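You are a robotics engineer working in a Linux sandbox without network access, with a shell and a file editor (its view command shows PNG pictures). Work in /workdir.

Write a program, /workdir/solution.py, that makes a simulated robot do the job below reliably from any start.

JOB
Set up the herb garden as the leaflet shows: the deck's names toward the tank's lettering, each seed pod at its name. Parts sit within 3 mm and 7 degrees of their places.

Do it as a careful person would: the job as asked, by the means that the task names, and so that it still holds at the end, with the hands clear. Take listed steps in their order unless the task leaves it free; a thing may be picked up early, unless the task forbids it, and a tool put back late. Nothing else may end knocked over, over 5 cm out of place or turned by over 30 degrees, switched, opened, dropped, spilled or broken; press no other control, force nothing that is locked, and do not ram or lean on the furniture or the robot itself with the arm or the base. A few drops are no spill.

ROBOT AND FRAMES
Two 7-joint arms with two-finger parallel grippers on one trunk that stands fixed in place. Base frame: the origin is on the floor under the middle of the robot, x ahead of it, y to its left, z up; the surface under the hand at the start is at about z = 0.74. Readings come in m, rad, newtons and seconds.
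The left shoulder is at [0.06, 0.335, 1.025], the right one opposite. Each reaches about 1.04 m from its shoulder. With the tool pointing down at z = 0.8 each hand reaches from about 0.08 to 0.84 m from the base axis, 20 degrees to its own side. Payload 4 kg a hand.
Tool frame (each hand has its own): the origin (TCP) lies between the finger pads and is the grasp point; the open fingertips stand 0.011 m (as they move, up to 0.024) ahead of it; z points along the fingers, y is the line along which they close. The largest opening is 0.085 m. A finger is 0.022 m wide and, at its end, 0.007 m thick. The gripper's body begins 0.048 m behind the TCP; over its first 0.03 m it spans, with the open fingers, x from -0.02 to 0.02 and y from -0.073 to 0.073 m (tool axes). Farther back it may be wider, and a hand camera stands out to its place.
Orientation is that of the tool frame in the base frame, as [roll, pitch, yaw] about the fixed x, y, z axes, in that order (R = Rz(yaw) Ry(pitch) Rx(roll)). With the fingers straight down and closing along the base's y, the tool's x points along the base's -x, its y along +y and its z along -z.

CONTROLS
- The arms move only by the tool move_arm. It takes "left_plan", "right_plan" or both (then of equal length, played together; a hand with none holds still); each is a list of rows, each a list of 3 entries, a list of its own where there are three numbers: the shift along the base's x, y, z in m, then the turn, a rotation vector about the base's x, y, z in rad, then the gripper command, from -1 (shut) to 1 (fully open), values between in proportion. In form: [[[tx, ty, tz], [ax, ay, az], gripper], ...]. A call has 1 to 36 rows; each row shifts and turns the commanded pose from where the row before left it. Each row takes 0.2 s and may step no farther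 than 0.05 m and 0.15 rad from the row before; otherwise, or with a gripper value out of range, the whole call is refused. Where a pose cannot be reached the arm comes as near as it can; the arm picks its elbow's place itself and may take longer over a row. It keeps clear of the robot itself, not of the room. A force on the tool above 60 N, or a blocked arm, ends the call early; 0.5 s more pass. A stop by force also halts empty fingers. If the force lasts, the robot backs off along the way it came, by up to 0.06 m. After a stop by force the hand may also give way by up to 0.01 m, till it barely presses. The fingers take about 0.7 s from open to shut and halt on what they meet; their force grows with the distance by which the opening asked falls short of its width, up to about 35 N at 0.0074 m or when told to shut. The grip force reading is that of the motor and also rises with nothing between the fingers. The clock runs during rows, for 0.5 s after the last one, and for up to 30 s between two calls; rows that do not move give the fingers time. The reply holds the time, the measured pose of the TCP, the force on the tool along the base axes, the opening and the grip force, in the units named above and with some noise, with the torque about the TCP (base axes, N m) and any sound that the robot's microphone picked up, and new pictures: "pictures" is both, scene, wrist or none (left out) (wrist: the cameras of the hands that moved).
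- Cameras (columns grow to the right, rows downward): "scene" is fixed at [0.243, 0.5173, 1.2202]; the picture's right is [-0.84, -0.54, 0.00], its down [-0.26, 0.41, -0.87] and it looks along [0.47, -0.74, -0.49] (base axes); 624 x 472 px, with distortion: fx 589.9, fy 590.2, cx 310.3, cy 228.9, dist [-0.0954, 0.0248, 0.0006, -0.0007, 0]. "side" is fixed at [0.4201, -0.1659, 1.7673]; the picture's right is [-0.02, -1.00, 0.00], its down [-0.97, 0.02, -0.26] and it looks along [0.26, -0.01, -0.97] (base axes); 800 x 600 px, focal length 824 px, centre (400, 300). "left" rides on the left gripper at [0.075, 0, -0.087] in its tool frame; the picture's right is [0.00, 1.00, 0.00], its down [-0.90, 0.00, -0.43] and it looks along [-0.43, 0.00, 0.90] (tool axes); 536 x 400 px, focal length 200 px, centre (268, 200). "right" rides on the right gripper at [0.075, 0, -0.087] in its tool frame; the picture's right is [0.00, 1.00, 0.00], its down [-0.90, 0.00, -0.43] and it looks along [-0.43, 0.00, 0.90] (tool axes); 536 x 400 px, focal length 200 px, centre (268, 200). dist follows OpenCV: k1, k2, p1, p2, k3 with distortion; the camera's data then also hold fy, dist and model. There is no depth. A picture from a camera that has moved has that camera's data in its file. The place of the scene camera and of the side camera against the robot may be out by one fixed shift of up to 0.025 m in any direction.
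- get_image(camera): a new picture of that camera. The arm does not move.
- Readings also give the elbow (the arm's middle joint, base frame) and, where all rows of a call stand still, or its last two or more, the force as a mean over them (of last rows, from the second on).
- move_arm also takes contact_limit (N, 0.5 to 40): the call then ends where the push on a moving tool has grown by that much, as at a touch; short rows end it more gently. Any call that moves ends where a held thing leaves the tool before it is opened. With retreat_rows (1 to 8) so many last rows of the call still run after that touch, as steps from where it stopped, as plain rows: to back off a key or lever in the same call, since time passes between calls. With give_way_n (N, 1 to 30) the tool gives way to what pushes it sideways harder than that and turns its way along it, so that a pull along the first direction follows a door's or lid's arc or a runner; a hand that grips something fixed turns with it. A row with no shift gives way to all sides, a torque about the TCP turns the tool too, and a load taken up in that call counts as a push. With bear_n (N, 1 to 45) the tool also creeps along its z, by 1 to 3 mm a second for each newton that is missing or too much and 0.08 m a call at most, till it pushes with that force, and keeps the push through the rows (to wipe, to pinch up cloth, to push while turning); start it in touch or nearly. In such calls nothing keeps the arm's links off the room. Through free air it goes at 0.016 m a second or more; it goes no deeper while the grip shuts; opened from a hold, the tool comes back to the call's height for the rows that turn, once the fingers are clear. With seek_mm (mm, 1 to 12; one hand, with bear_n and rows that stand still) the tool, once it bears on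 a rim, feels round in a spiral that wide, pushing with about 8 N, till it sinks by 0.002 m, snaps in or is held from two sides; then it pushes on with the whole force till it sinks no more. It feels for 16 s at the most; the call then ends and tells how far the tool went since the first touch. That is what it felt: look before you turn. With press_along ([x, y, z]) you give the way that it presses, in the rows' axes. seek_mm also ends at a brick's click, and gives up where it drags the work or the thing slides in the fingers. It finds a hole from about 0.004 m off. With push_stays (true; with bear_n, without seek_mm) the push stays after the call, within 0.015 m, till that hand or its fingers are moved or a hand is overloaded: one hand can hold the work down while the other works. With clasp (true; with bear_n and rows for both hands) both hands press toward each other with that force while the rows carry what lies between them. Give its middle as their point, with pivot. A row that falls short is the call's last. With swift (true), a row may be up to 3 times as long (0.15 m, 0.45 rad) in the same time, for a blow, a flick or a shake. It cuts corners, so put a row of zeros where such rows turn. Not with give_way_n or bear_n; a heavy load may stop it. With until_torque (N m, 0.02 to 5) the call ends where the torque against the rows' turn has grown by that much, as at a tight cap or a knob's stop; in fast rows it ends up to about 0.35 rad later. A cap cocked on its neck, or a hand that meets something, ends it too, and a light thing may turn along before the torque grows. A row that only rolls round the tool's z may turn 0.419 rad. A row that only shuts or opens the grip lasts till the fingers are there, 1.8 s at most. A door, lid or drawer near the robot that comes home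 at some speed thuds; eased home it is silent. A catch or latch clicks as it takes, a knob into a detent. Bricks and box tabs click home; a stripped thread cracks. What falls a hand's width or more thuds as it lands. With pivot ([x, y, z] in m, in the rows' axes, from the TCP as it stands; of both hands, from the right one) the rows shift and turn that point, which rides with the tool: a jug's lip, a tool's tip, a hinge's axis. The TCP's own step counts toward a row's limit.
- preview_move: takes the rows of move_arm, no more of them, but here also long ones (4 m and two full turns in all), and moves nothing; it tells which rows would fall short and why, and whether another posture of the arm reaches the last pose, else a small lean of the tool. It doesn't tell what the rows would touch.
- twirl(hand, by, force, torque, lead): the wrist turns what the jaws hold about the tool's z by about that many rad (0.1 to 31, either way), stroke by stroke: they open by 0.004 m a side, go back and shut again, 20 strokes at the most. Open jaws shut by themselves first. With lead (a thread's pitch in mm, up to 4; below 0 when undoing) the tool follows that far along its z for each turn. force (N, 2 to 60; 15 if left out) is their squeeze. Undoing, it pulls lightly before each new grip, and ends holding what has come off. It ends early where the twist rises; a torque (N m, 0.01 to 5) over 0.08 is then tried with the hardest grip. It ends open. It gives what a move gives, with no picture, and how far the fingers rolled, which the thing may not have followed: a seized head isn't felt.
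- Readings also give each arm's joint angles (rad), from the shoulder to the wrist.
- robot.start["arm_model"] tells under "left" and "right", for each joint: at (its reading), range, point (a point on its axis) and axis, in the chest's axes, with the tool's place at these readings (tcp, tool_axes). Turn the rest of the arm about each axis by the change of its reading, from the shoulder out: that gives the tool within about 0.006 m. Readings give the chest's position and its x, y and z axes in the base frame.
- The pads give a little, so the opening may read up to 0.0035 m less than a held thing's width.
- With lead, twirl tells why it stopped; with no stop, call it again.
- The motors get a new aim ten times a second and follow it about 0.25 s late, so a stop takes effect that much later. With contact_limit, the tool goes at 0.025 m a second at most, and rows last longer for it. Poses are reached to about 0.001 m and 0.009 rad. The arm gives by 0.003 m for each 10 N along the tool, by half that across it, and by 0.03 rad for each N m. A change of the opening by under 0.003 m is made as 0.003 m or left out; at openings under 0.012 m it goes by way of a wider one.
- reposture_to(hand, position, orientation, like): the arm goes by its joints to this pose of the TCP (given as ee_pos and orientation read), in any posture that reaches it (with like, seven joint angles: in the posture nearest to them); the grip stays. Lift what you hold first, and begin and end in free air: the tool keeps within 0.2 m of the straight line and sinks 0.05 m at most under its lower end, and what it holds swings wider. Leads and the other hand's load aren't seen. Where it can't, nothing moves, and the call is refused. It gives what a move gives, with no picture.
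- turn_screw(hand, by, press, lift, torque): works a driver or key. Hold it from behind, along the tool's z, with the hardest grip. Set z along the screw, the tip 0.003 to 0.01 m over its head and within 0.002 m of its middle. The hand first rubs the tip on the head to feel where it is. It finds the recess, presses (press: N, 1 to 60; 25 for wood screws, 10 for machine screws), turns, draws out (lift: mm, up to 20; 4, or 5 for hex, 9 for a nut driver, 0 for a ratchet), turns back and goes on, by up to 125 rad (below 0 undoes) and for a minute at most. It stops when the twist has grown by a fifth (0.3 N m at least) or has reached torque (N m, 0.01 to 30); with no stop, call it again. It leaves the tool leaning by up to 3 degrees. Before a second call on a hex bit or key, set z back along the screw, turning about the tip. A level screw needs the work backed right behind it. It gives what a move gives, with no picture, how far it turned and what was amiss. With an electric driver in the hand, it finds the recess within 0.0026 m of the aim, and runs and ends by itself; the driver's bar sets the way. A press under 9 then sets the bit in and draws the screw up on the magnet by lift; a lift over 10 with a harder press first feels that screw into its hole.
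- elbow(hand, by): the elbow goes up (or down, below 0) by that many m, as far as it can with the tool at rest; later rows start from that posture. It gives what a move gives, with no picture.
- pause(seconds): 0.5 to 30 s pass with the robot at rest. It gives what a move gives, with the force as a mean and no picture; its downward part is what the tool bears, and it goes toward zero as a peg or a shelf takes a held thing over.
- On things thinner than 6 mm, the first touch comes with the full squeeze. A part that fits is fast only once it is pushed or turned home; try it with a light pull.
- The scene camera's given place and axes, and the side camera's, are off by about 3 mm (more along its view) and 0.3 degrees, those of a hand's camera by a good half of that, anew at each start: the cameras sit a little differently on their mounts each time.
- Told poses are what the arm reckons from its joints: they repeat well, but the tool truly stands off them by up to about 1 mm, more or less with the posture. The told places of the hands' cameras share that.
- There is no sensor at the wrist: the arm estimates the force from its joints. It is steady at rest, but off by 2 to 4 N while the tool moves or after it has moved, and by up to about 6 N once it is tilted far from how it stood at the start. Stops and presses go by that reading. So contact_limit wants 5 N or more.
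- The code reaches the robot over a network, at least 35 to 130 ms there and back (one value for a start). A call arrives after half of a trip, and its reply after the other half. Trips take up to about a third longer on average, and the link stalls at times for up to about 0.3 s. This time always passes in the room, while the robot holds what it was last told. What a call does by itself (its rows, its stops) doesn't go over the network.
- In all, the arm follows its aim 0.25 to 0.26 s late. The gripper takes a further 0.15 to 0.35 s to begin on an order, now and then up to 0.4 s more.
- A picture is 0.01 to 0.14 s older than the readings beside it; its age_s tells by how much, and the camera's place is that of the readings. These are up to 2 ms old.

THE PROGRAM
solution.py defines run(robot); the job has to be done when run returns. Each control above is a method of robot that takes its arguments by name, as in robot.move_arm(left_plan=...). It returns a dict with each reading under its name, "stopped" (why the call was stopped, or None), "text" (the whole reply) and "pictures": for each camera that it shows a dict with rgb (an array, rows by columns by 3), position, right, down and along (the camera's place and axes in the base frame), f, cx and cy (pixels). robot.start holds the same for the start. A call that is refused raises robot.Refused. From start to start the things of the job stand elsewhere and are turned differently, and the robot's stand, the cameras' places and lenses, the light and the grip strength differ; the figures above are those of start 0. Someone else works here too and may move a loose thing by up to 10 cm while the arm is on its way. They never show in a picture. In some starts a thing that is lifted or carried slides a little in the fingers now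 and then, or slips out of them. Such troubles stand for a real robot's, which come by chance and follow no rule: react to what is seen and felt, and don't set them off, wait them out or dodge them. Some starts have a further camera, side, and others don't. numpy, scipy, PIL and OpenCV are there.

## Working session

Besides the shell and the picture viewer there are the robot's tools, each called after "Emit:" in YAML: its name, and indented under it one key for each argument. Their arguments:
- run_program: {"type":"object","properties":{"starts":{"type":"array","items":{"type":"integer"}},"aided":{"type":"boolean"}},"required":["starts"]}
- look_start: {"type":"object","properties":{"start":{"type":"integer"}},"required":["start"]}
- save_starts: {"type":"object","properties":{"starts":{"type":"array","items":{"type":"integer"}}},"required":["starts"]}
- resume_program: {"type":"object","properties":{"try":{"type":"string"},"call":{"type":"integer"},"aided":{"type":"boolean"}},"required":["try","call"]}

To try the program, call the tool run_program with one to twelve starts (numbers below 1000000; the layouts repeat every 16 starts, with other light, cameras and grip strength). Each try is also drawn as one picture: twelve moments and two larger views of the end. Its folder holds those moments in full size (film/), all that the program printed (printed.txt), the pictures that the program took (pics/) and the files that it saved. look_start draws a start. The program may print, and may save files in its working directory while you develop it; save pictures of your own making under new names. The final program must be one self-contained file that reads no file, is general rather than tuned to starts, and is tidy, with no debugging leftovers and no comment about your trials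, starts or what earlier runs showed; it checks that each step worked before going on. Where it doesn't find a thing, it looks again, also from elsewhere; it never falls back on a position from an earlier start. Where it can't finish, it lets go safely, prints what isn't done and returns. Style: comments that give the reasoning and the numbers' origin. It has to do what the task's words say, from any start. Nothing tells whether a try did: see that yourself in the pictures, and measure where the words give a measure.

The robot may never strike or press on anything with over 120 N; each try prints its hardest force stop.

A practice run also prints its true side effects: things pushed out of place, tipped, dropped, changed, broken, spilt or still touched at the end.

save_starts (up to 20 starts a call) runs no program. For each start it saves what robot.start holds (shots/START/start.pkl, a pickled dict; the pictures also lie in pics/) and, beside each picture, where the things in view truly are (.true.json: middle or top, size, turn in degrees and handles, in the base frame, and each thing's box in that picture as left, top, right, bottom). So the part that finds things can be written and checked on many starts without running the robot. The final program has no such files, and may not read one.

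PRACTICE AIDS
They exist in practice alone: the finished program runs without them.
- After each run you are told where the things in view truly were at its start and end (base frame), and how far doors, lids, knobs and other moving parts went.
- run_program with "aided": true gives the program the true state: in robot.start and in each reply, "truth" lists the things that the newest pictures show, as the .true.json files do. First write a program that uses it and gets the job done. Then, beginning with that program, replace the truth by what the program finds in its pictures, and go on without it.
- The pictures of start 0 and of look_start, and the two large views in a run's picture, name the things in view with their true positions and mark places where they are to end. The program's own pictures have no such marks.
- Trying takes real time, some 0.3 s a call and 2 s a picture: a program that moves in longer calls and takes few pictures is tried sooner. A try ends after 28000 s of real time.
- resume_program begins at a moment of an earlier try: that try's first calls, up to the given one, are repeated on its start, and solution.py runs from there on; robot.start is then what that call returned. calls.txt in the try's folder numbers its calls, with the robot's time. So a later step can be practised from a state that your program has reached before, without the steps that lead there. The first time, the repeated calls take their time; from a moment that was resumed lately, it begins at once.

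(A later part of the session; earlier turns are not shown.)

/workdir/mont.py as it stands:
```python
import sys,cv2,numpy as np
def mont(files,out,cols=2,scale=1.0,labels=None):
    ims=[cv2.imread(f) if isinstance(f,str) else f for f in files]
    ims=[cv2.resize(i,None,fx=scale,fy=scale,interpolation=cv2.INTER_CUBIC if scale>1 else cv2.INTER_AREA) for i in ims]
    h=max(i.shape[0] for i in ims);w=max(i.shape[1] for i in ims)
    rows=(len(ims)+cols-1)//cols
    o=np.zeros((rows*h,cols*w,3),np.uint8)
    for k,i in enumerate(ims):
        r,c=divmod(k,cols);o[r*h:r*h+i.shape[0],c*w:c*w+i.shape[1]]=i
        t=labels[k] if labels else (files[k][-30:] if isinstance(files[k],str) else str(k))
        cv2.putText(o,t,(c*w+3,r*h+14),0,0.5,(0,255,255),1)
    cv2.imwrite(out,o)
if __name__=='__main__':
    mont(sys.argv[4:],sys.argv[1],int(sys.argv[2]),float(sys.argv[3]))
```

View /workdir/v/a.png

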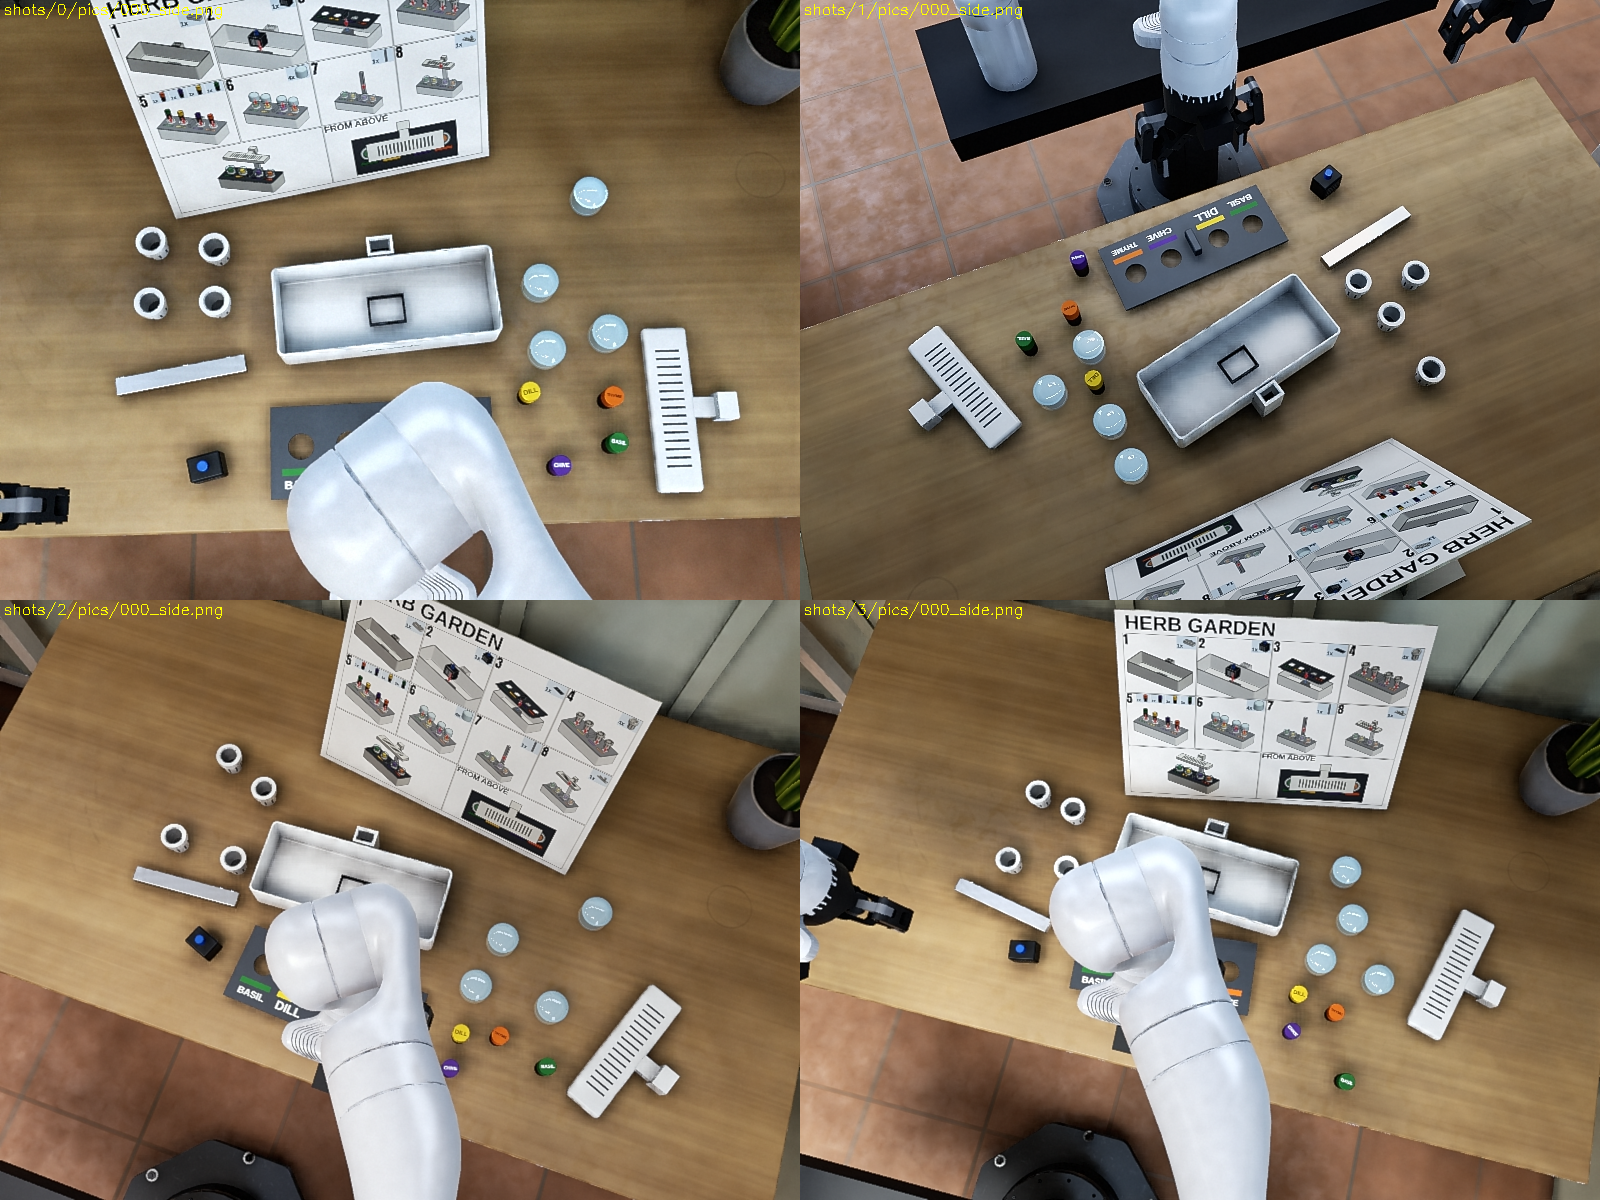

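View /workdir/v/b.png

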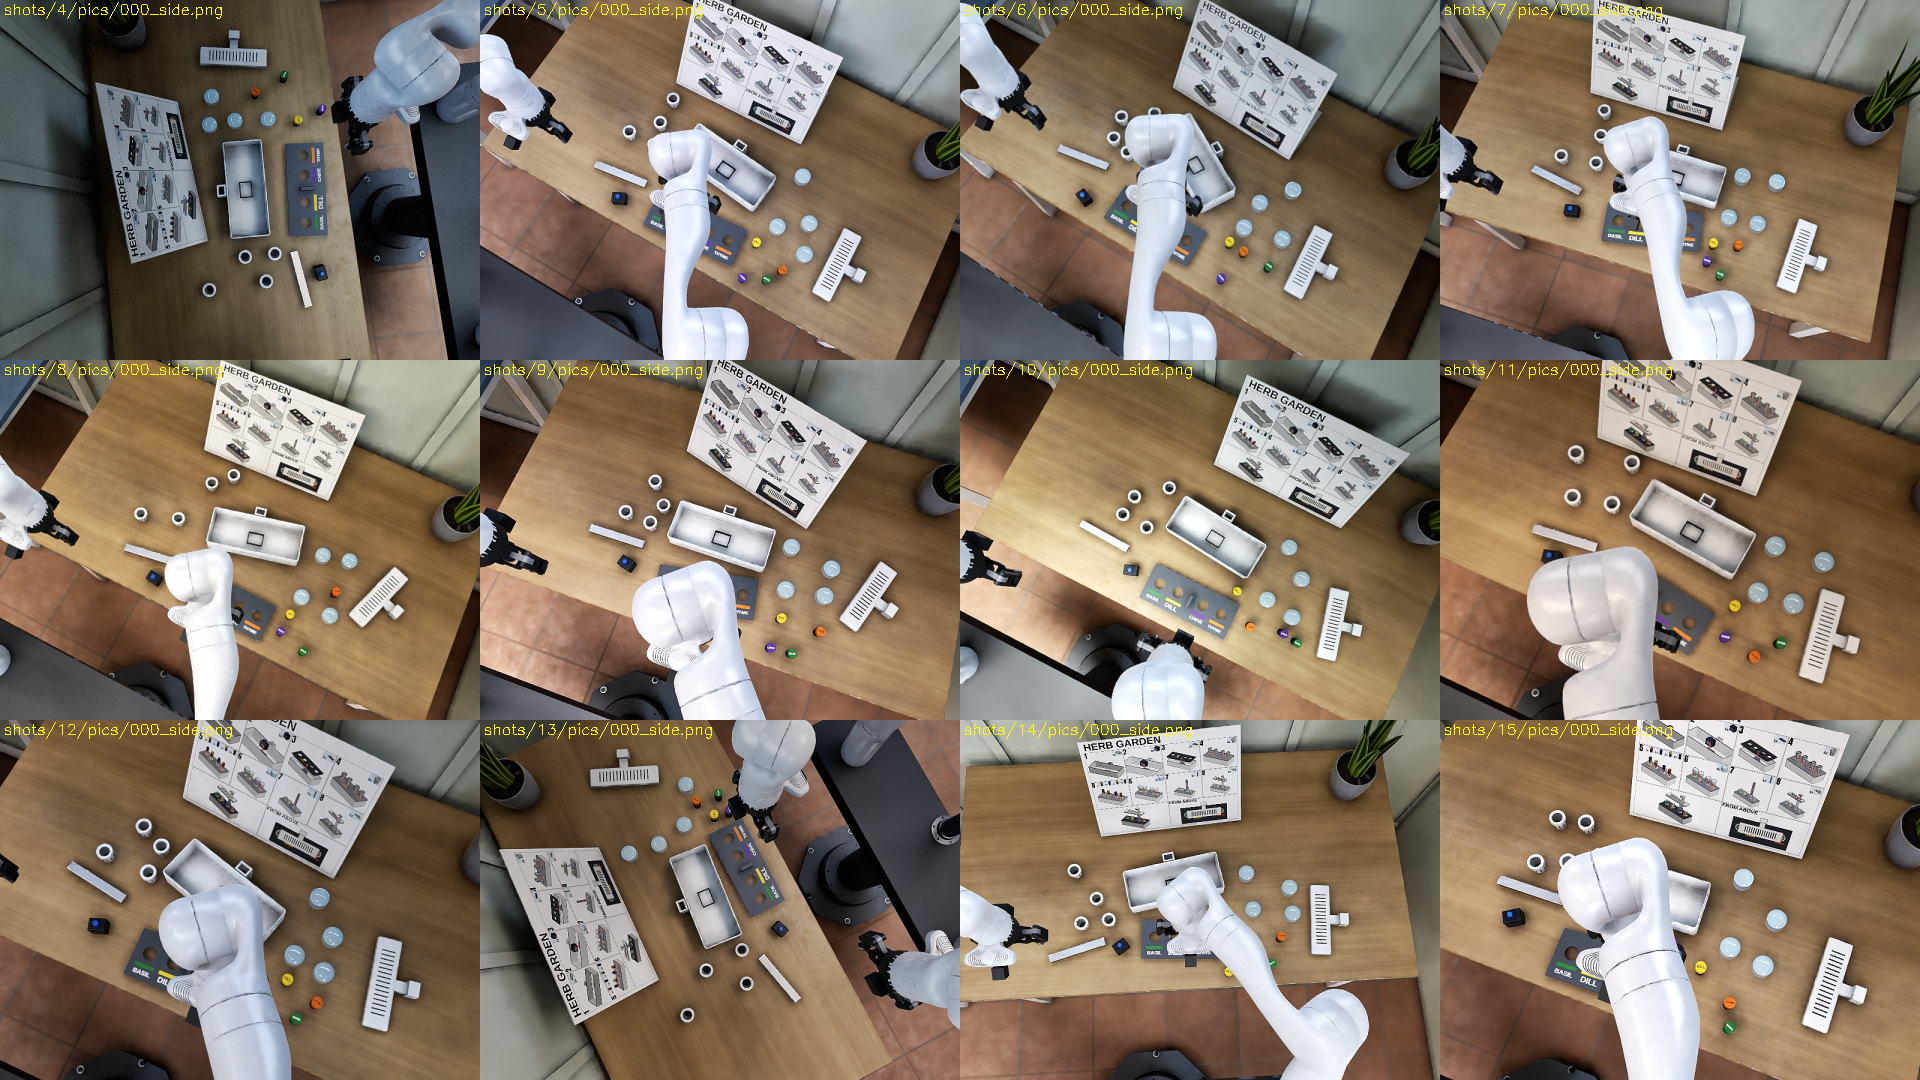

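View /workdir/v/c.png

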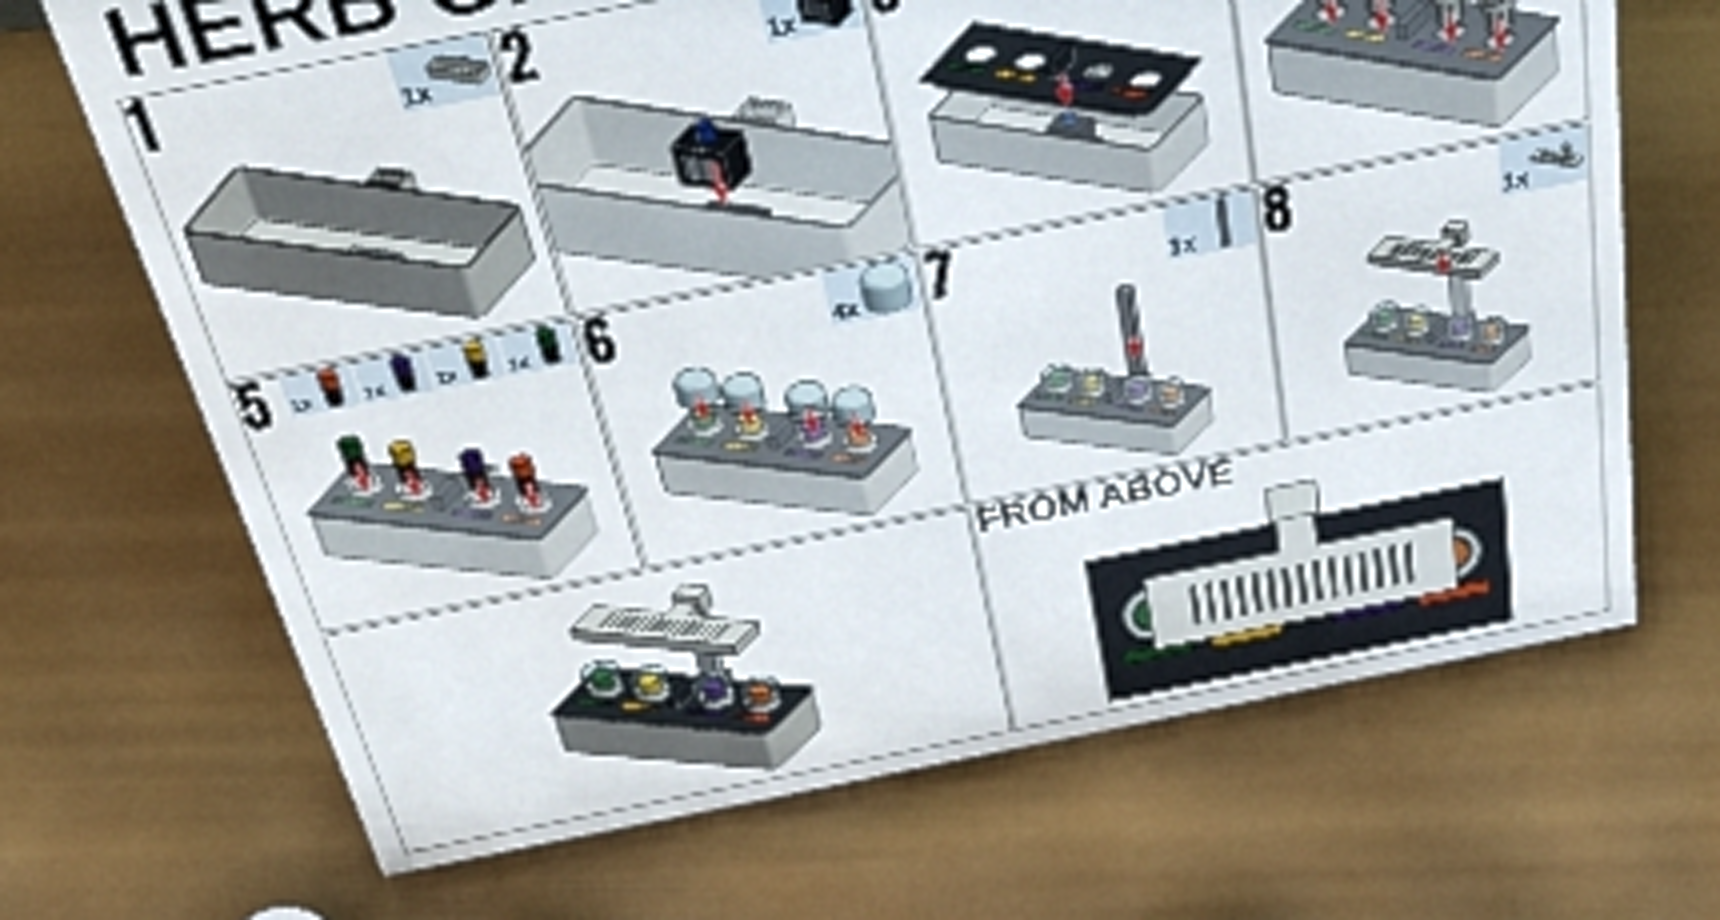

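```bash
cd /workdir; cat > tr.py <<'E'
import json,glob,pickle,numpy as np
def truth(s):
    T={}
    for f in glob.glob(f'shots/{s}/pics/*.true.json'):
        for t in json.load(open(f))['things']:
            T[(t['name'],tuple(t['centre']))]=t
    return [T[k] for k in sorted(T)]
if __name__=='__main__':
  for s in range(16):
    st=pickle.load(open(f'shots/{s}/start.pkl','rb'))
    print('---',s,list(st['pictures']),st['left_ee_pos'],st['right_ee_pos'],st['chest position'],[ (c,p['rgb'].shape,p['f']) for c,p in st['pictures'].items()])
    d={}
    for t in truth(s): d.setdefault(t['name'],[]).append((*t['centre'][:2],int(t['yaw'])))
    print('  '.join(f"{k.split()[0] if 'pod' in k else k.split()[-1]}:{' '.join(str(x).replace(' ','') for x in v)}" for k,v in d.items()))
    print('  z',truth(s)[0]['foot_top_z'], set((t['name'],tuple(t['size'])) for t in truth(s)) if s<1 else '')
E
python3 tr.py; python3 mont.py v/b.png 4 0.75 shots/{0,1,2,3,4,5,6,7,8,9,10,11,12,13,14,15}/pics/000_scene.png
```

```text
--- 0 ['scene', 'right', 'left', 'side'] [0.4323, 0.1564, 1.0826] [0.4283, -0.1652, 1.0624] [-0.0001, 0.0002, 1.0248] [('scene', (472, 624, 3), 589.9), ('right', (400, 536, 3), 200.2), ('left', (400, 536, 3), 200.2), ('side', (600, 800, 3), 824.2)]
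basil:(0.495,-0.423,-103)  chive:(0.471,-0.355,-91)  dill:(0.557,-0.324,-77)  tank:(0.684,-0.155,-85)  basket:(0.68,0.055,-83) (0.681,0.135,-99) (0.75,0.058,-72) (0.76,0.138,-110)  dome:(0.612,-0.353,-82) (0.631,-0.43,-94) (0.699,-0.35,-92) (0.815,-0.422,-57)  post:(0.594,0.099,9)  deck:(0.499,-0.147,-89)  thyme:(0.549,-0.423,-100)  pump:(0.481,0.062,-77)
  z [0.74, 0.788] {('dill pod', (0.023, 0.023, 0.048)), ('thyme pod', (0.023, 0.023, 0.048)), ('lamp post', (0.022, 0.014, 0.16)), ('grow dome', (0.044, 0.044, 0.037)), ('basil pod', (0.023, 0.023, 0.048)), ('planting deck', (0.27, 0.11, 0.029)), ('grow basket', (0.036, 0.036, 0.038)), ('water pump', (0.04, 0.03, 0.046)), ('garden tank', (0.27, 0.136, 0.06)), ('chive pod', (0.023, 0.023, 0.048))}
--- 1 ['scene', 'right', 'left', 'side'] [0.4812, 0.2531, 0.9951] [0.5188, -0.1603, 1.0216] [-0.0001, 0.0002, 1.0247] [('scene', (472, 624, 3), 496.8), ('right', (400, 536, 3), 200.2), ('left', (400, 536, 3), 200.2), ('side', (600, 800, 3), 733.0)]
basil:(0.563,-0.444,-111)  chive:(0.47,-0.335,-97)  dill:(0.653,-0.372,-65)  tank:(0.71,-0.172,-77)  basket:(0.654,0.032,-73) (0.672,0.116,-77) (0.718,0.052,-112) (0.811,0.065,-118)  dome:(0.597,-0.363,-93) (0.64,-0.435,-70) (0.71,-0.371,-82) (0.778,-0.364,-105)  post:(0.582,0.087,12)  deck:(0.497,-0.164,-86)  thyme:(0.542,-0.37,-87)  pump:(0.474,0.069,-70)
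  z [0.74, 0.788] 
--- 2 ['scene', 'right', 'left', 'side'] [0.4836, 0.2482, 1.0748] [0.4973, -0.2212, 0.9956] [-0.0001, -0.0001, 1.0248] [('scene', (472, 624, 3), 554.7), ('right', (400, 536, 3), 200.2), ('left', (400, 536, 3), 200.2), ('side', (600, 800, 3), 752.1)]
basil:(0.529,-0.459,-69)  chive:(0.484,-0.338,-73)  dill:(0.533,-0.337,-85)  tank:(0.698,-0.124,-88)  basket:(0.666,0.053,-113) (0.67,0.149,-64) (0.784,0.053,-72) (0.817,0.123,-126)  dome:(0.606,-0.337,-61) (0.611,-0.447,-100) (0.683,-0.354,-118) (0.764,-0.47,-97)  post:(0.61,0.111,4)  deck:(0.527,-0.14,-93)  thyme:(0.547,-0.388,-97)  pump:(0.538,0.049,-111)
  z [0.74, 0.788] 
--- 3 ['scene', 'right', 'left', 'side'] [0.5052, 0.2003, 0.9886] [0.5202, -0.1553, 1.0239] [-0.0002, 0.0, 1.0247] [('scene', (472, 624, 3), 522.1), ('right', (400, 536, 3), 200.2), ('left', (400, 536, 3), 200.2), ('side', (600, 800, 3), 690.4)]
basil:(0.46,-0.431,-96)  chive:(0.511,-0.343,-125)  dill:(0.565,-0.341,-92)  tank:(0.722,-0.164,-93)  basket:(0.66,0.132,-98) (0.668,0.042,-80) (0.762,0.059,-85) (0.777,0.121,-120)  dome:(0.616,-0.453,-74) (0.626,-0.365,-78) (0.698,-0.399,-104) (0.77,-0.375,-83)  post:(0.594,0.127,-11)  deck:(0.562,-0.138,-85)  thyme:(0.552,-0.398,-102)  pump:(0.531,0.071,-79)
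  z [0.74, 0.788] 
--- 4 ['scene', 'right', 'left', 'side'] [0.5472, 0.3066, 0.9936] [0.4822, -0.2509, 1.0745] [-0.0001, 0.0001, 1.0249] [('scene', (472, 624, 3), 548.7), ('right', (400, 536, 3), 200.2), ('left', (400, 536, 3), 200.2), ('side', (600, 800, 3), 634.7)]
basil:(0.55,-0.476,-121)  chive:(0.455,-0.364,-100)  dill:(0.528,-0.339,-90)  tank:(0.713,-0.161,-92)  basket:(0.642,0.029,-82) (0.675,0.101,-105) (0.725,0.028,-103) (0.835,0.106,-81)  dome:(0.612,-0.357,-104) (0.709,-0.364,-94) (0.768,-0.443,-80) (0.783,-0.36,-96)  post:(0.575,0.11,8)  deck:(0.525,-0.141,-95)  thyme:(0.64,-0.436,-61)  pump:(0.52,0.098,-82)
  z [0.74, 0.788] 
--- 5 ['scene', 'right', 'left', 'side'] [0.4989, 0.2158, 0.9957] [0.516, -0.1679, 1.0041] [-0.0001, 0.0001, 1.0249] [('scene', (472, 624, 3), 589.9), ('right', (400, 536, 3), 200.2), ('left', (400, 536, 3), 200.2), ('side', (600, 800, 3), 824.2)]
basil:(0.466,-0.412,-88)  chive:(0.439,-0.355,-106)  dill:(0.54,-0.343,-80)  tank:(0.7,-0.168,-97)  basket:(0.646,0.127,-123) (0.647,0.045,-79) (0.714,0.064,-87) (0.797,0.07,-62)  dome:(0.578,-0.471,-83) (0.61,-0.373,-88) (0.66,-0.445,-83) (0.773,-0.369,-87)  post:(0.53,0.088,7)  deck:(0.5,-0.175,-86)  thyme:(0.509,-0.437,-90)  pump:(0.466,0.05,-64)
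  z [0.74, 0.788] 
--- 6 ['scene', 'right', 'left', 'side'] [0.5058, 0.198, 1.0362] [0.4994, -0.215, 1.063] [-0.0001, 0.0, 1.0247] [('scene', (472, 624, 3), 564.6), ('right', (400, 536, 3), 200.2), ('left', (400, 536, 3), 200.2), ('side', (600, 800, 3), 824.2)]
basil:(0.551,-0.467,-97)  chive:(0.46,-0.375,-110)  dill:(0.555,-0.347,-89)  tank:(0.72,-0.154,-121)  basket:(0.634,0.035,-89) (0.652,0.094,-77) (0.721,0.113,-108) (0.78,0.036,-66)  dome:(0.614,-0.36,-109) (0.639,-0.464,-96) (0.698,-0.363,-90) (0.779,-0.424,-102)  post:(0.562,0.144,9)  deck:(0.498,-0.145,-90)  thyme:(0.552,-0.392,-105)  pump:(0.462,0.066,-111)
  z [0.74, 0.788] 
--- 7 ['scene', 'right', 'left', 'side'] [0.4261, 0.1727, 1.0948] [0.5126, -0.1819, 1.0388] [-0.0001, -0.0, 1.0247] [('scene', (472, 624, 3), 527.6), ('right', (400, 536, 3), 200.2), ('left', (400, 536, 3), 200.2), ('side', (600, 800, 3), 824.2)]
basil:(0.451,-0.383,-98)  chive:(0.475,-0.339,-91)  dill:(0.526,-0.343,-100)  tank:(0.7,-0.185,-91)  basket:(0.645,0.144,-80) (0.653,0.041,-103) (0.739,0.058,-81) (0.818,0.076,-62)  dome:(0.612,-0.363,-83) (0.619,-0.443,-76) (0.742,-0.368,-97) (0.752,-0.466,-93)  post:(0.578,0.137,-10)  deck:(0.529,-0.169,-80)  thyme:(0.541,-0.408,-75)  pump:(0.504,0.059,-79)
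  z [0.74, 0.788] 
--- 8 ['scene', 'right', 'left', 'side'] [0.4118, 0.2046, 1.0974] [0.4194, -0.1876, 1.0947] [0.0002, 0.0, 1.0249] [('scene', (472, 624, 3), 580.4), ('right', (400, 536, 3), 200.2), ('left', (400, 536, 3), 200.2), ('side', (600, 800, 3), 824.2)]
basil:(0.46,-0.429,-94)  chive:(0.483,-0.351,-96)  dill:(0.536,-0.354,-74)  tank:(0.713,-0.165,-76)  basket:(0.613,0.168,-114) (0.649,0.06,-112) (0.794,0.024,-86) (0.847,-0.024,-88)  dome:(0.586,-0.456,-87) (0.598,-0.364,-50) (0.738,-0.369,-83) (0.757,-0.445,-57)  post:(0.52,0.087,9)  deck:(0.493,-0.175,-91)  thyme:(0.651,-0.444,-78)  pump:(0.462,0.039,-95)
  z [0.74, 0.788] 
--- 9 ['scene', 'right', 'left', 'side'] [0.428, 0.1693, 1.0946] [0.4245, -0.1778, 1.0662] [-0.0001, -0.0, 1.0246] [('scene', (472, 624, 3), 535.3), ('right', (400, 536, 3), 200.2), ('left', (400, 536, 3), 200.2), ('side', (600, 800, 3), 650.2)]
basil:(0.452,-0.396,-75)  chive:(0.448,-0.342,-77)  dill:(0.526,-0.347,-83)  tank:(0.698,-0.134,-90)  basket:(0.659,0.062,-100) (0.667,0.138,-91) (0.718,0.046,-88) (0.779,0.095,-119)  dome:(0.603,-0.34,-117) (0.62,-0.441,-81) (0.697,-0.44,-73) (0.72,-0.323,-108)  post:(0.599,0.142,1)  deck:(0.532,-0.142,-80)  thyme:(0.526,-0.449,-89)  pump:(0.535,0.083,-103)
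  z [0.74, 0.788] 
--- 10 ['scene', 'right', 'left', 'side'] [0.4099, 0.2087, 1.0862] [0.419, -0.1907, 1.0764] [-0.0001, -0.0002, 1.0248] [('scene', (472, 624, 3), 557.2), ('right', (400, 536, 3), 200.2), ('left', (400, 536, 3), 200.2), ('side', (600, 800, 3), 628.1)]
basil:(0.534,-0.485,-92)  chive:(0.54,-0.441,-86)  dill:(0.588,-0.275,-103)  tank:(0.71,-0.156,-96)  basket:(0.636,0.035,-104) (0.639,0.114,-76) (0.7,0.108,-86) (0.768,0.03,-82)  dome:(0.592,-0.447,-90) (0.605,-0.364,-87) (0.701,-0.427,-66) (0.768,-0.357,-83)  post:(0.56,0.139,-2)  deck:(0.503,-0.168,-90)  thyme:(0.516,-0.351,-68)  pump:(0.507,0.02,-71)
  z [0.74, 0.788] 
--- 11 ['scene', 'right', 'left', 'side'] [0.4743, 0.2647, 1.0699] [0.4234, -0.1798, 1.0968] [0.0001, 0.0001, 1.0247] [('scene', (472, 624, 3), 589.9), ('right', (400, 536, 3), 200.2), ('left', (400, 536, 3), 200.2), ('side', (600, 800, 3), 769.9)]
basil:(0.527,-0.443,-80)  chive:(0.492,-0.329,-80)  dill:(0.562,-0.323,-89)  tank:(0.703,-0.171,-97)  basket:(0.652,0.119,-107) (0.673,0.026,-80) (0.756,0.162,-77) (0.785,0.027,-94)  dome:(0.613,-0.362,-92) (0.621,-0.442,-81) (0.73,-0.36,-111) (0.738,-0.474,-122)  post:(0.559,0.099,6)  deck:(0.505,-0.149,-101)  thyme:(0.479,-0.4,-108)  pump:(0.505,0.101,-75)
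  z [0.74, 0.788] 
--- 12 ['scene', 'right', 'left', 'side'] [0.4996, 0.2138, 1.0203] [0.492, -0.2311, 0.9984] [0.0, -0.0, 1.0247] [('scene', (472, 624, 3), 587.8), ('right', (400, 536, 3), 200.2), ('left', (400, 536, 3), 200.2), ('side', (600, 800, 3), 774.9)]
basil:(0.492,-0.387,-91)  chive:(0.455,-0.348,-93)  dill:(0.559,-0.341,-102)  tank:(0.695,-0.145,-107)  basket:(0.664,0.04,-90) (0.671,0.156,-104) (0.734,0.04,-95) (0.764,0.101,-120)  dome:(0.607,-0.408,-85) (0.618,-0.337,-107) (0.689,-0.4,-110) (0.763,-0.342,-84)  post:(0.603,0.148,-9)  deck:(0.496,-0.14,-88)  thyme:(0.539,-0.414,-103)  pump:(0.51,0.09,-71)
  z [0.74, 0.788] 
--- 13 ['scene', 'right', 'left', 'side'] [0.4306, 0.1611, 1.0803] [0.4943, -0.2258, 1.0553] [0.0, 0.0002, 1.0249] [('scene', (472, 624, 3), 589.9), ('right', (400, 536, 3), 200.2), ('left', (400, 536, 3), 200.2), ('side', (600, 800, 3), 635.9)]
basil:(0.49,-0.393,-111)  chive:(0.485,-0.335,-93)  dill:(0.529,-0.344,-104)  tank:(0.671,-0.148,-95)  basket:(0.636,0.03,-89) (0.668,0.117,-75) (0.749,0.034,-83) (0.85,0.117,-65)  dome:(0.559,-0.466,-82) (0.618,-0.362,-117) (0.707,-0.345,-103) (0.795,-0.36,-61)  post:(0.58,0.149,13)  deck:(0.515,-0.171,-90)  thyme:(0.555,-0.403,-65)  pump:(0.515,0.029,-71)
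  z [0.74, 0.788] 
--- 14 ['scene', 'right', 'left', 'side'] [0.504, 0.2031, 1.045] [0.5159, -0.1699, 0.9893] [0.0001, -0.0001, 1.0247] [('scene', (472, 624, 3), 509.4), ('right', (400, 536, 3), 200.2), ('left', (400, 536, 3), 200.2), ('side', (600, 800, 3), 824.2)]
basil:(0.458,-0.387,-62)  chive:(0.519,-0.34,-96)  dill:(0.441,-0.269,-105)  tank:(0.717,-0.129,-80)  basket:(0.598,0.131,-96) (0.604,0.054,-81) (0.667,0.088,-69) (0.754,0.151,-86)  dome:(0.597,-0.461,-78) (0.615,-0.35,-83) (0.673,-0.459,-92) (0.723,-0.34,-79)  post:(0.528,0.147,15)  deck:(0.542,-0.167,-93)  thyme:(0.53,-0.42,-91)  pump:(0.529,0.023,-56)
  z [0.74, 0.788] 
--- 15 ['scene', 'right', 'left', 'side'] [0.4847, 0.2455, 1.0584] [0.4969, -0.2223, 1.0315] [-0.0001, -0.0001, 1.0249] [('scene', (472, 624, 3), 500.4), ('right', (400, 536, 3), 200.2), ('left', (400, 536, 3), 200.2), ('side', (600, 800, 3), 804.7)]
basil:(0.461,-0.409,-112)  chive:(0.585,-0.238,-91)  dill:(0.555,-0.314,-76)  tank:(0.686,-0.142,-88)  basket:(0.651,0.113,-85) (0.678,0.047,-82) (0.769,0.115,-62) (0.782,0.048,-56)  dome:(0.607,-0.436,-88) (0.621,-0.359,-77) (0.715,-0.434,-55) (0.782,-0.336,-96)  post:(0.592,0.104,2)  deck:(0.49,-0.14,-88)  thyme:(0.507,-0.394,-79)  pump:(0.519,0.108,-57)
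  z [0.74, 0.788] 
```

View /workdir/v/b.png

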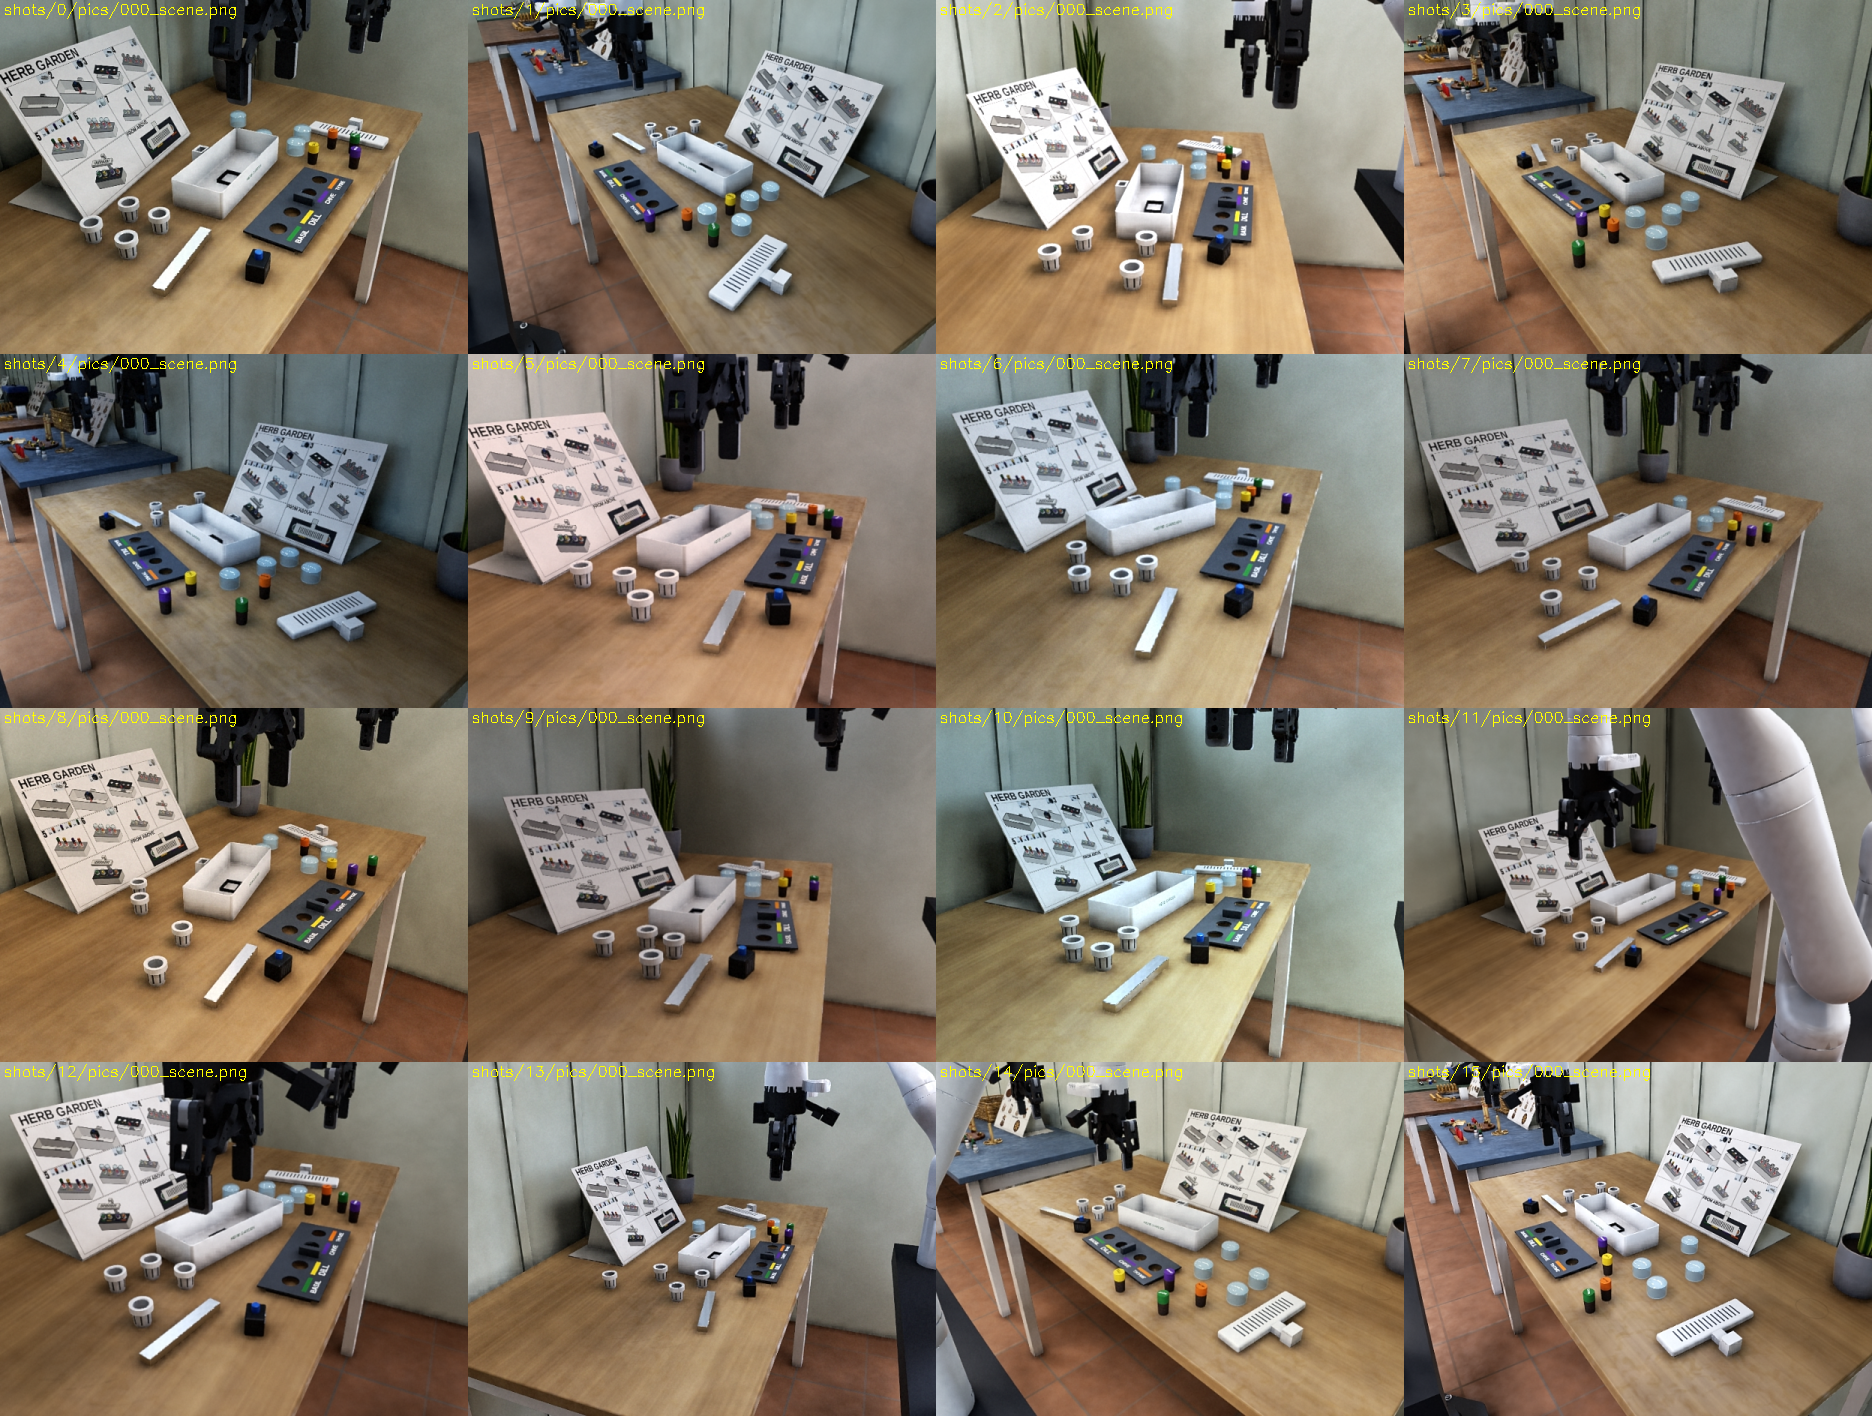

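```bash
cd /workdir; mkdir -p dev; cat > dev/base.py <<'E'
import numpy as np, cv2, os, sys, time, json
from scipy.spatial.transform import Rotation as Rot
np.set_printoptions(precision=4, suppress=True, linewidth=160)
DOWN=np.diag([-1.,1.,-1.])
def Rz(a): return Rot.from_rotvec([0,0,a]).as_matrix()
def Ry(a): return Rot.from_rotvec([0,a,0]).as_matrix()
def Rx(a): return Rot.from_rotvec([a,0,0]).as_matrix()
def down(yaw=0,tilt=0):
    # tilt>0: fingers point forward (away from camera side)
    return Rz(yaw)@Ry(-tilt)@DOWN
D=np.radians
class Bot:
    def __init__(s,robot):
        s.r=robot; s.last=robot.start
        s.g={h:min(1,robot.start[h+'_finger_gap']/0.0425-1) for h in('left','right')}
    def pose(s,h):
        return np.array(s.last[h+'_ee_pos']),Rot.from_euler('xyz',s.last[h+'_orientation']).as_matrix()
    def rows(s,h,way,step=0.04,astep=0.14):
        p,R=s.pose(h); rows=[]
        for q,Q,g in way:
            q=np.array(q,float); Q=R if Q is None else Q
            w=Rot.from_matrix(Q@R.T).as_rotvec()
            n=int(max(1,np.ceil(np.linalg.norm(q-p)/step),np.ceil(np.linalg.norm(w)/astep)))
            if g is not None: s.g[h]=g
            rows+=[[((q-p)/n).tolist(),(w/n).tolist(),s.g[h]]]*n
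            p,R=q,Q
        return rows
    def go(s,h,p,R=None,g=None,pic='none',step=0.04,via=(),still=0,**k):
        rows=s.rows(h,list(via)+[(p,R,g)],step)+[[[0,0,0],[0,0,0],s.g[h]]]*still
        while rows:
            c,rows=rows[:36],rows[36:]
            s.last=s.r.move_arm(**{h+'_plan':c},pictures=pic if not rows else 'none',**k)
            if s.last['stopped']: print('STOP',s.last['stopped']);break
        q,Q=s.pose(h)
        print(h,'t',s.last['time_s'],'at',q,'err',(q-p)*1000,'' if R is None else np.degrees(Rot.from_matrix(Q@R.T).as_rotvec()),'F',s.last[h+'_wrist_force'],'gap',s.last[h+'_finger_gap'],'j',s.last[h+'_joint angles'])
        return s.last
    def grip(s,h,gap,pic='none'):
        s.g[h]=float(np.clip(gap/0.0425-1,-1,1))
        s.last=s.r.move_arm(**{h+'_plan':[[[0,0,0],[0,0,0],s.g[h]]]},pictures=pic)
        print(h,'grip',gap,'->',s.last[h+'_finger_gap'],s.last[h+'_gripper_force'],s.last[h+'_wrist_force'],s.last['stopped'])
        return s.last
E
cat > dev/e1.py <<'E'
def run(robot):
    b=Bot(robot)
    print(os.getcwd(), [a for a in dir(robot) if not a.startswith('_')])
    print(robot.start.get('truth'))
    W='wrist'
    r=b.go('right',[0.58,-0.15,1.0],down(),pic=W); print(r['text']); print(r.keys())
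    b.go('right',[0.80,-0.12,1.0],down(0,D(25)),pic=W)
    b.go('right',[0.70,-0.155,0.84],down(),pic=W,via=[([0.7,-0.155,0.95],down(),None)])
    b.go('right',[0.77,-0.155,0.85],down(),pic=W)
    b.go('right',[0.62,-0.155,0.85],down(0,D(25)),pic=W)
    b.go('right',[0.51,-0.147,0.82],down(),pic=W)
    b.go('right',[0.53,-0.38,0.83],down(),pic=W)
    b.go('right',[0.66,-0.38,0.82],down(),pic=W)
    b.go('right',[0.55,-0.55,0.85],down(),pic=W)
    b.go('right',[0.54,-0.56,0.83],down(D(-90)),pic=W)
    b.go('right',[0.54,-0.56,0.83],down(D(-180)+.01),pic=W)
    b.go('right',[0.5,-0.4,1.0],down(D(-90)))
    b.go('left',[0.72,0.095,0.82],down(),pic=W)
    b.go('left',[0.60,0.1,0.80],down(),pic=W)
    b.go('left',[0.49,0.062,0.81],down(),pic=W)
    b.go('left',[0.49,0.062,0.81],down(D(90)),pic=W)
    b.go('left',[0.59,0.1,0.81],down(D(90)),pic=W)
    r=robot.get_image(camera='left'); print(r.keys(), r.get('text'))
    print(robot.preview_move(left_plan=[[[0,0,0.1],[0,0,-3.0],1]]))
E
cat dev/base.py dev/e1.py > solution.py
```

```text
(no output)
```

Emit:
run_program:
  starts: [0]
  aided: true

```text
start 0: the program ran to its end; ended at 36 s after 19 calls; force stops 0; side effects: none; picture: runs/002_start0/film.png
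truly, at the start (base frame, m): garden tank middle [0.684, -0.155, 0.77], turned -85.0 degrees; water pump middle [0.481, 0.062, 0.763], turned -77.0 degrees; planting deck middle [0.499, -0.147, 0.754], turned -89.0 degrees; grow basket middle [0.68, 0.055, 0.759], turned -83.0 degrees; basil pod middle [0.495, -0.423, 0.764], turned -103.0 degrees; grow dome middle [0.612, -0.353, 0.758], turned -82.0 degrees; grow basket middle [0.681, 0.135, 0.759], turned -99.0 degrees; dill pod middle [0.557, -0.324, 0.764], turned -77.0 degrees; grow dome middle [0.631, -0.43, 0.758], turned -94.0 degrees; grow basket middle [0.75, 0.058, 0.759], turned -72.0 degrees; chive pod middle [0.471, -0.355, 0.764], turned -91.0 degrees; grow dome middle [0.699, -0.35, 0.758], turned -92.0 degrees; grow basket middle [0.76, 0.138, 0.759], turned -110.0 degrees; thyme pod middle [0.549, -0.423, 0.764], turned -100.0 degrees; grow dome middle [0.815, -0.422, 0.758], turned -57.0 degrees; lamp post middle [0.594, 0.099, 0.747], turned 9.0 degrees
truly, at the end (base frame, m): garden tank middle [0.684, -0.155, 0.77], turned -85.0 degrees; water pump middle [0.481, 0.062, 0.763], turned -77.0 degrees; planting deck middle [0.499, -0.147, 0.754], turned -89.0 degrees; grow basket middle [0.68, 0.055, 0.759], turned -83.0 degrees; basil pod middle [0.495, -0.423, 0.764], turned -103.0 degrees; grow dome middle [0.612, -0.353, 0.758], turned -82.0 degrees; grow basket middle [0.681, 0.135, 0.759], turned -99.0 degrees; dill pod middle [0.557, -0.324, 0.764], turned -77.0 degrees; grow dome middle [0.631, -0.43, 0.758], turned -94.0 degrees; grow basket middle [0.75, 0.058, 0.759], turned -72.0 degrees; chive pod middle [0.471, -0.355, 0.764], turned -91.0 degrees; grow dome middle [0.699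, -0.35, 0.758], turned -92.0 degrees; grow basket middle [0.76, 0.138, 0.759], turned -110.0 degrees; thyme pod middle [0.549, -0.423, 0.764], turned -100.0 degrees; grow dome middle [0.815, -0.422, 0.758], turned -57.0 degrees; lamp post middle [0.594, 0.099, 0.747], turned 9.0 degrees
 the arm reaches the last pose)', 'left hand would fall short': 'row 1 (row 1: joint 7 at its end (1 is at the shoulder); short by 0.012 m and 0.349 rad; another posture of the arm reaches the last pose)', 'truth': [{'name': 'garden tank', 'centre': [0.684, -0.155, 0.77], 'size': [0.27, 0.136, 0.06], 'yaw': -85.0, 'tilt': 0, 'foot_top_z': [0.74, 0.8]}, {'name': 'water pump', 'centre': [0.481, 0.062, 0.763], 'size': [0.04, 0.03, 0.046], 'yaw': -77.0, 'tilt': 0, 'foot_top_z': [0.74, 0.786]}, {'name': 'planting deck', 'centre': [0.499, -0.147, 0.754], 'size': [0.27, 0.11, 0.029], 'yaw': -89.0, 'tilt': 0, 'foot_top_z': [0.74, 0.769]}, {'name': 'grow basket', 'centre': [0.68, 0.055, 0.759], 'size': [0.036, 0.036, 0.038], 'yaw': -83.0, 'tilt': 0, 'foot_top_z': [0.74, 0.778]}, {'name': 'basil pod', 'centre': [0.495, -0.423, 0.764], 'size': [0.023, 0.023, 0.048], 'yaw': -103.0, 'tilt': 0, 'foot_top_z': [0.74, 0.788]}, {'name': 'grow dome', 'centre': [0.612, -0.353, 0.758], 'size': [0.044, 0.044, 0.037], 'yaw': -82.0, 'tilt': 0, 'foot_top_z': [0.74, 0.777]}, {'name': 'grow basket', 'centre': [0.681, 0.135, 0.759], 'size': [0.036, 0.036, 0.038], 'yaw': -99.0, 'tilt': 0, 'foot_top_z': [0.74, 0.778]}, {'name': 'dill pod', 'centre': [0.557, -0.324, 0.764], 'size': [0.023, 0.023, 0.048], 'yaw': -77.0, 'tilt': 0, 'foot_top_z': [0.74, 0.788]}, {'name': 'grow dome', 'centre': [0.631, -0.43, 0.758], 'size': [0.044, 0.044, 0.037], 'yaw': -94.0, 'tilt': 0, 'foot_top_z': [0.74, 0.777]}, {'name': 'grow basket',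 'centre': [0.75, 0.058, 0.759], 'size': [0.036, 0.036, 0.038], 'yaw': -72.0, 'tilt': 0, 'foot_top_z': [0.74, 0.778]}, {'name': 'chive pod', 'centre': [0.471, -0.355, 0.764], 'size': [0.023, 0.023, 0.048], 'yaw': -91.0, 'tilt': 0, 'foot_top_z': [0.74, 0.788]}, {'name': 'grow dome', 'centre': [0.699, -0.35, 0.758], 'size': [0.044, 0.044, 0.037], 'yaw': -92.0, 'tilt': 0, 'foot_top_z': [0.74, 0.777]}, {'name': 'grow basket', 'centre': [0.76, 0.138, 0.759], 'size': [0.036, 0.036, 0.038], 'yaw': -110.0, 'tilt': 0, 'foot_top_z': [0.74, 0.778]}, {'name': 'thyme pod', 'centre': [0.549, -0.423, 0.764], 'size': [0.023, 0.023, 0.048], 'yaw': -100.0, 'tilt': 0, 'foot_top_z': [0.74, 0.788]}, {'name': 'grow dome', 'centre': [0.815, -0.422, 0.758], 'size': [0.044, 0.044, 0.037], 'yaw': -57.0, 'tilt': 0, 'foot_top_z': [0.74, 0.777]}, {'name': 'lamp post', 'centre': [0.594, 0.099, 0.747], 'size': [0.022, 0.014, 0.16], 'yaw': 9.0, 'tilt': 90, 'foot_top_z': [0.74, 0.754]}], 'pictures': {}}
```

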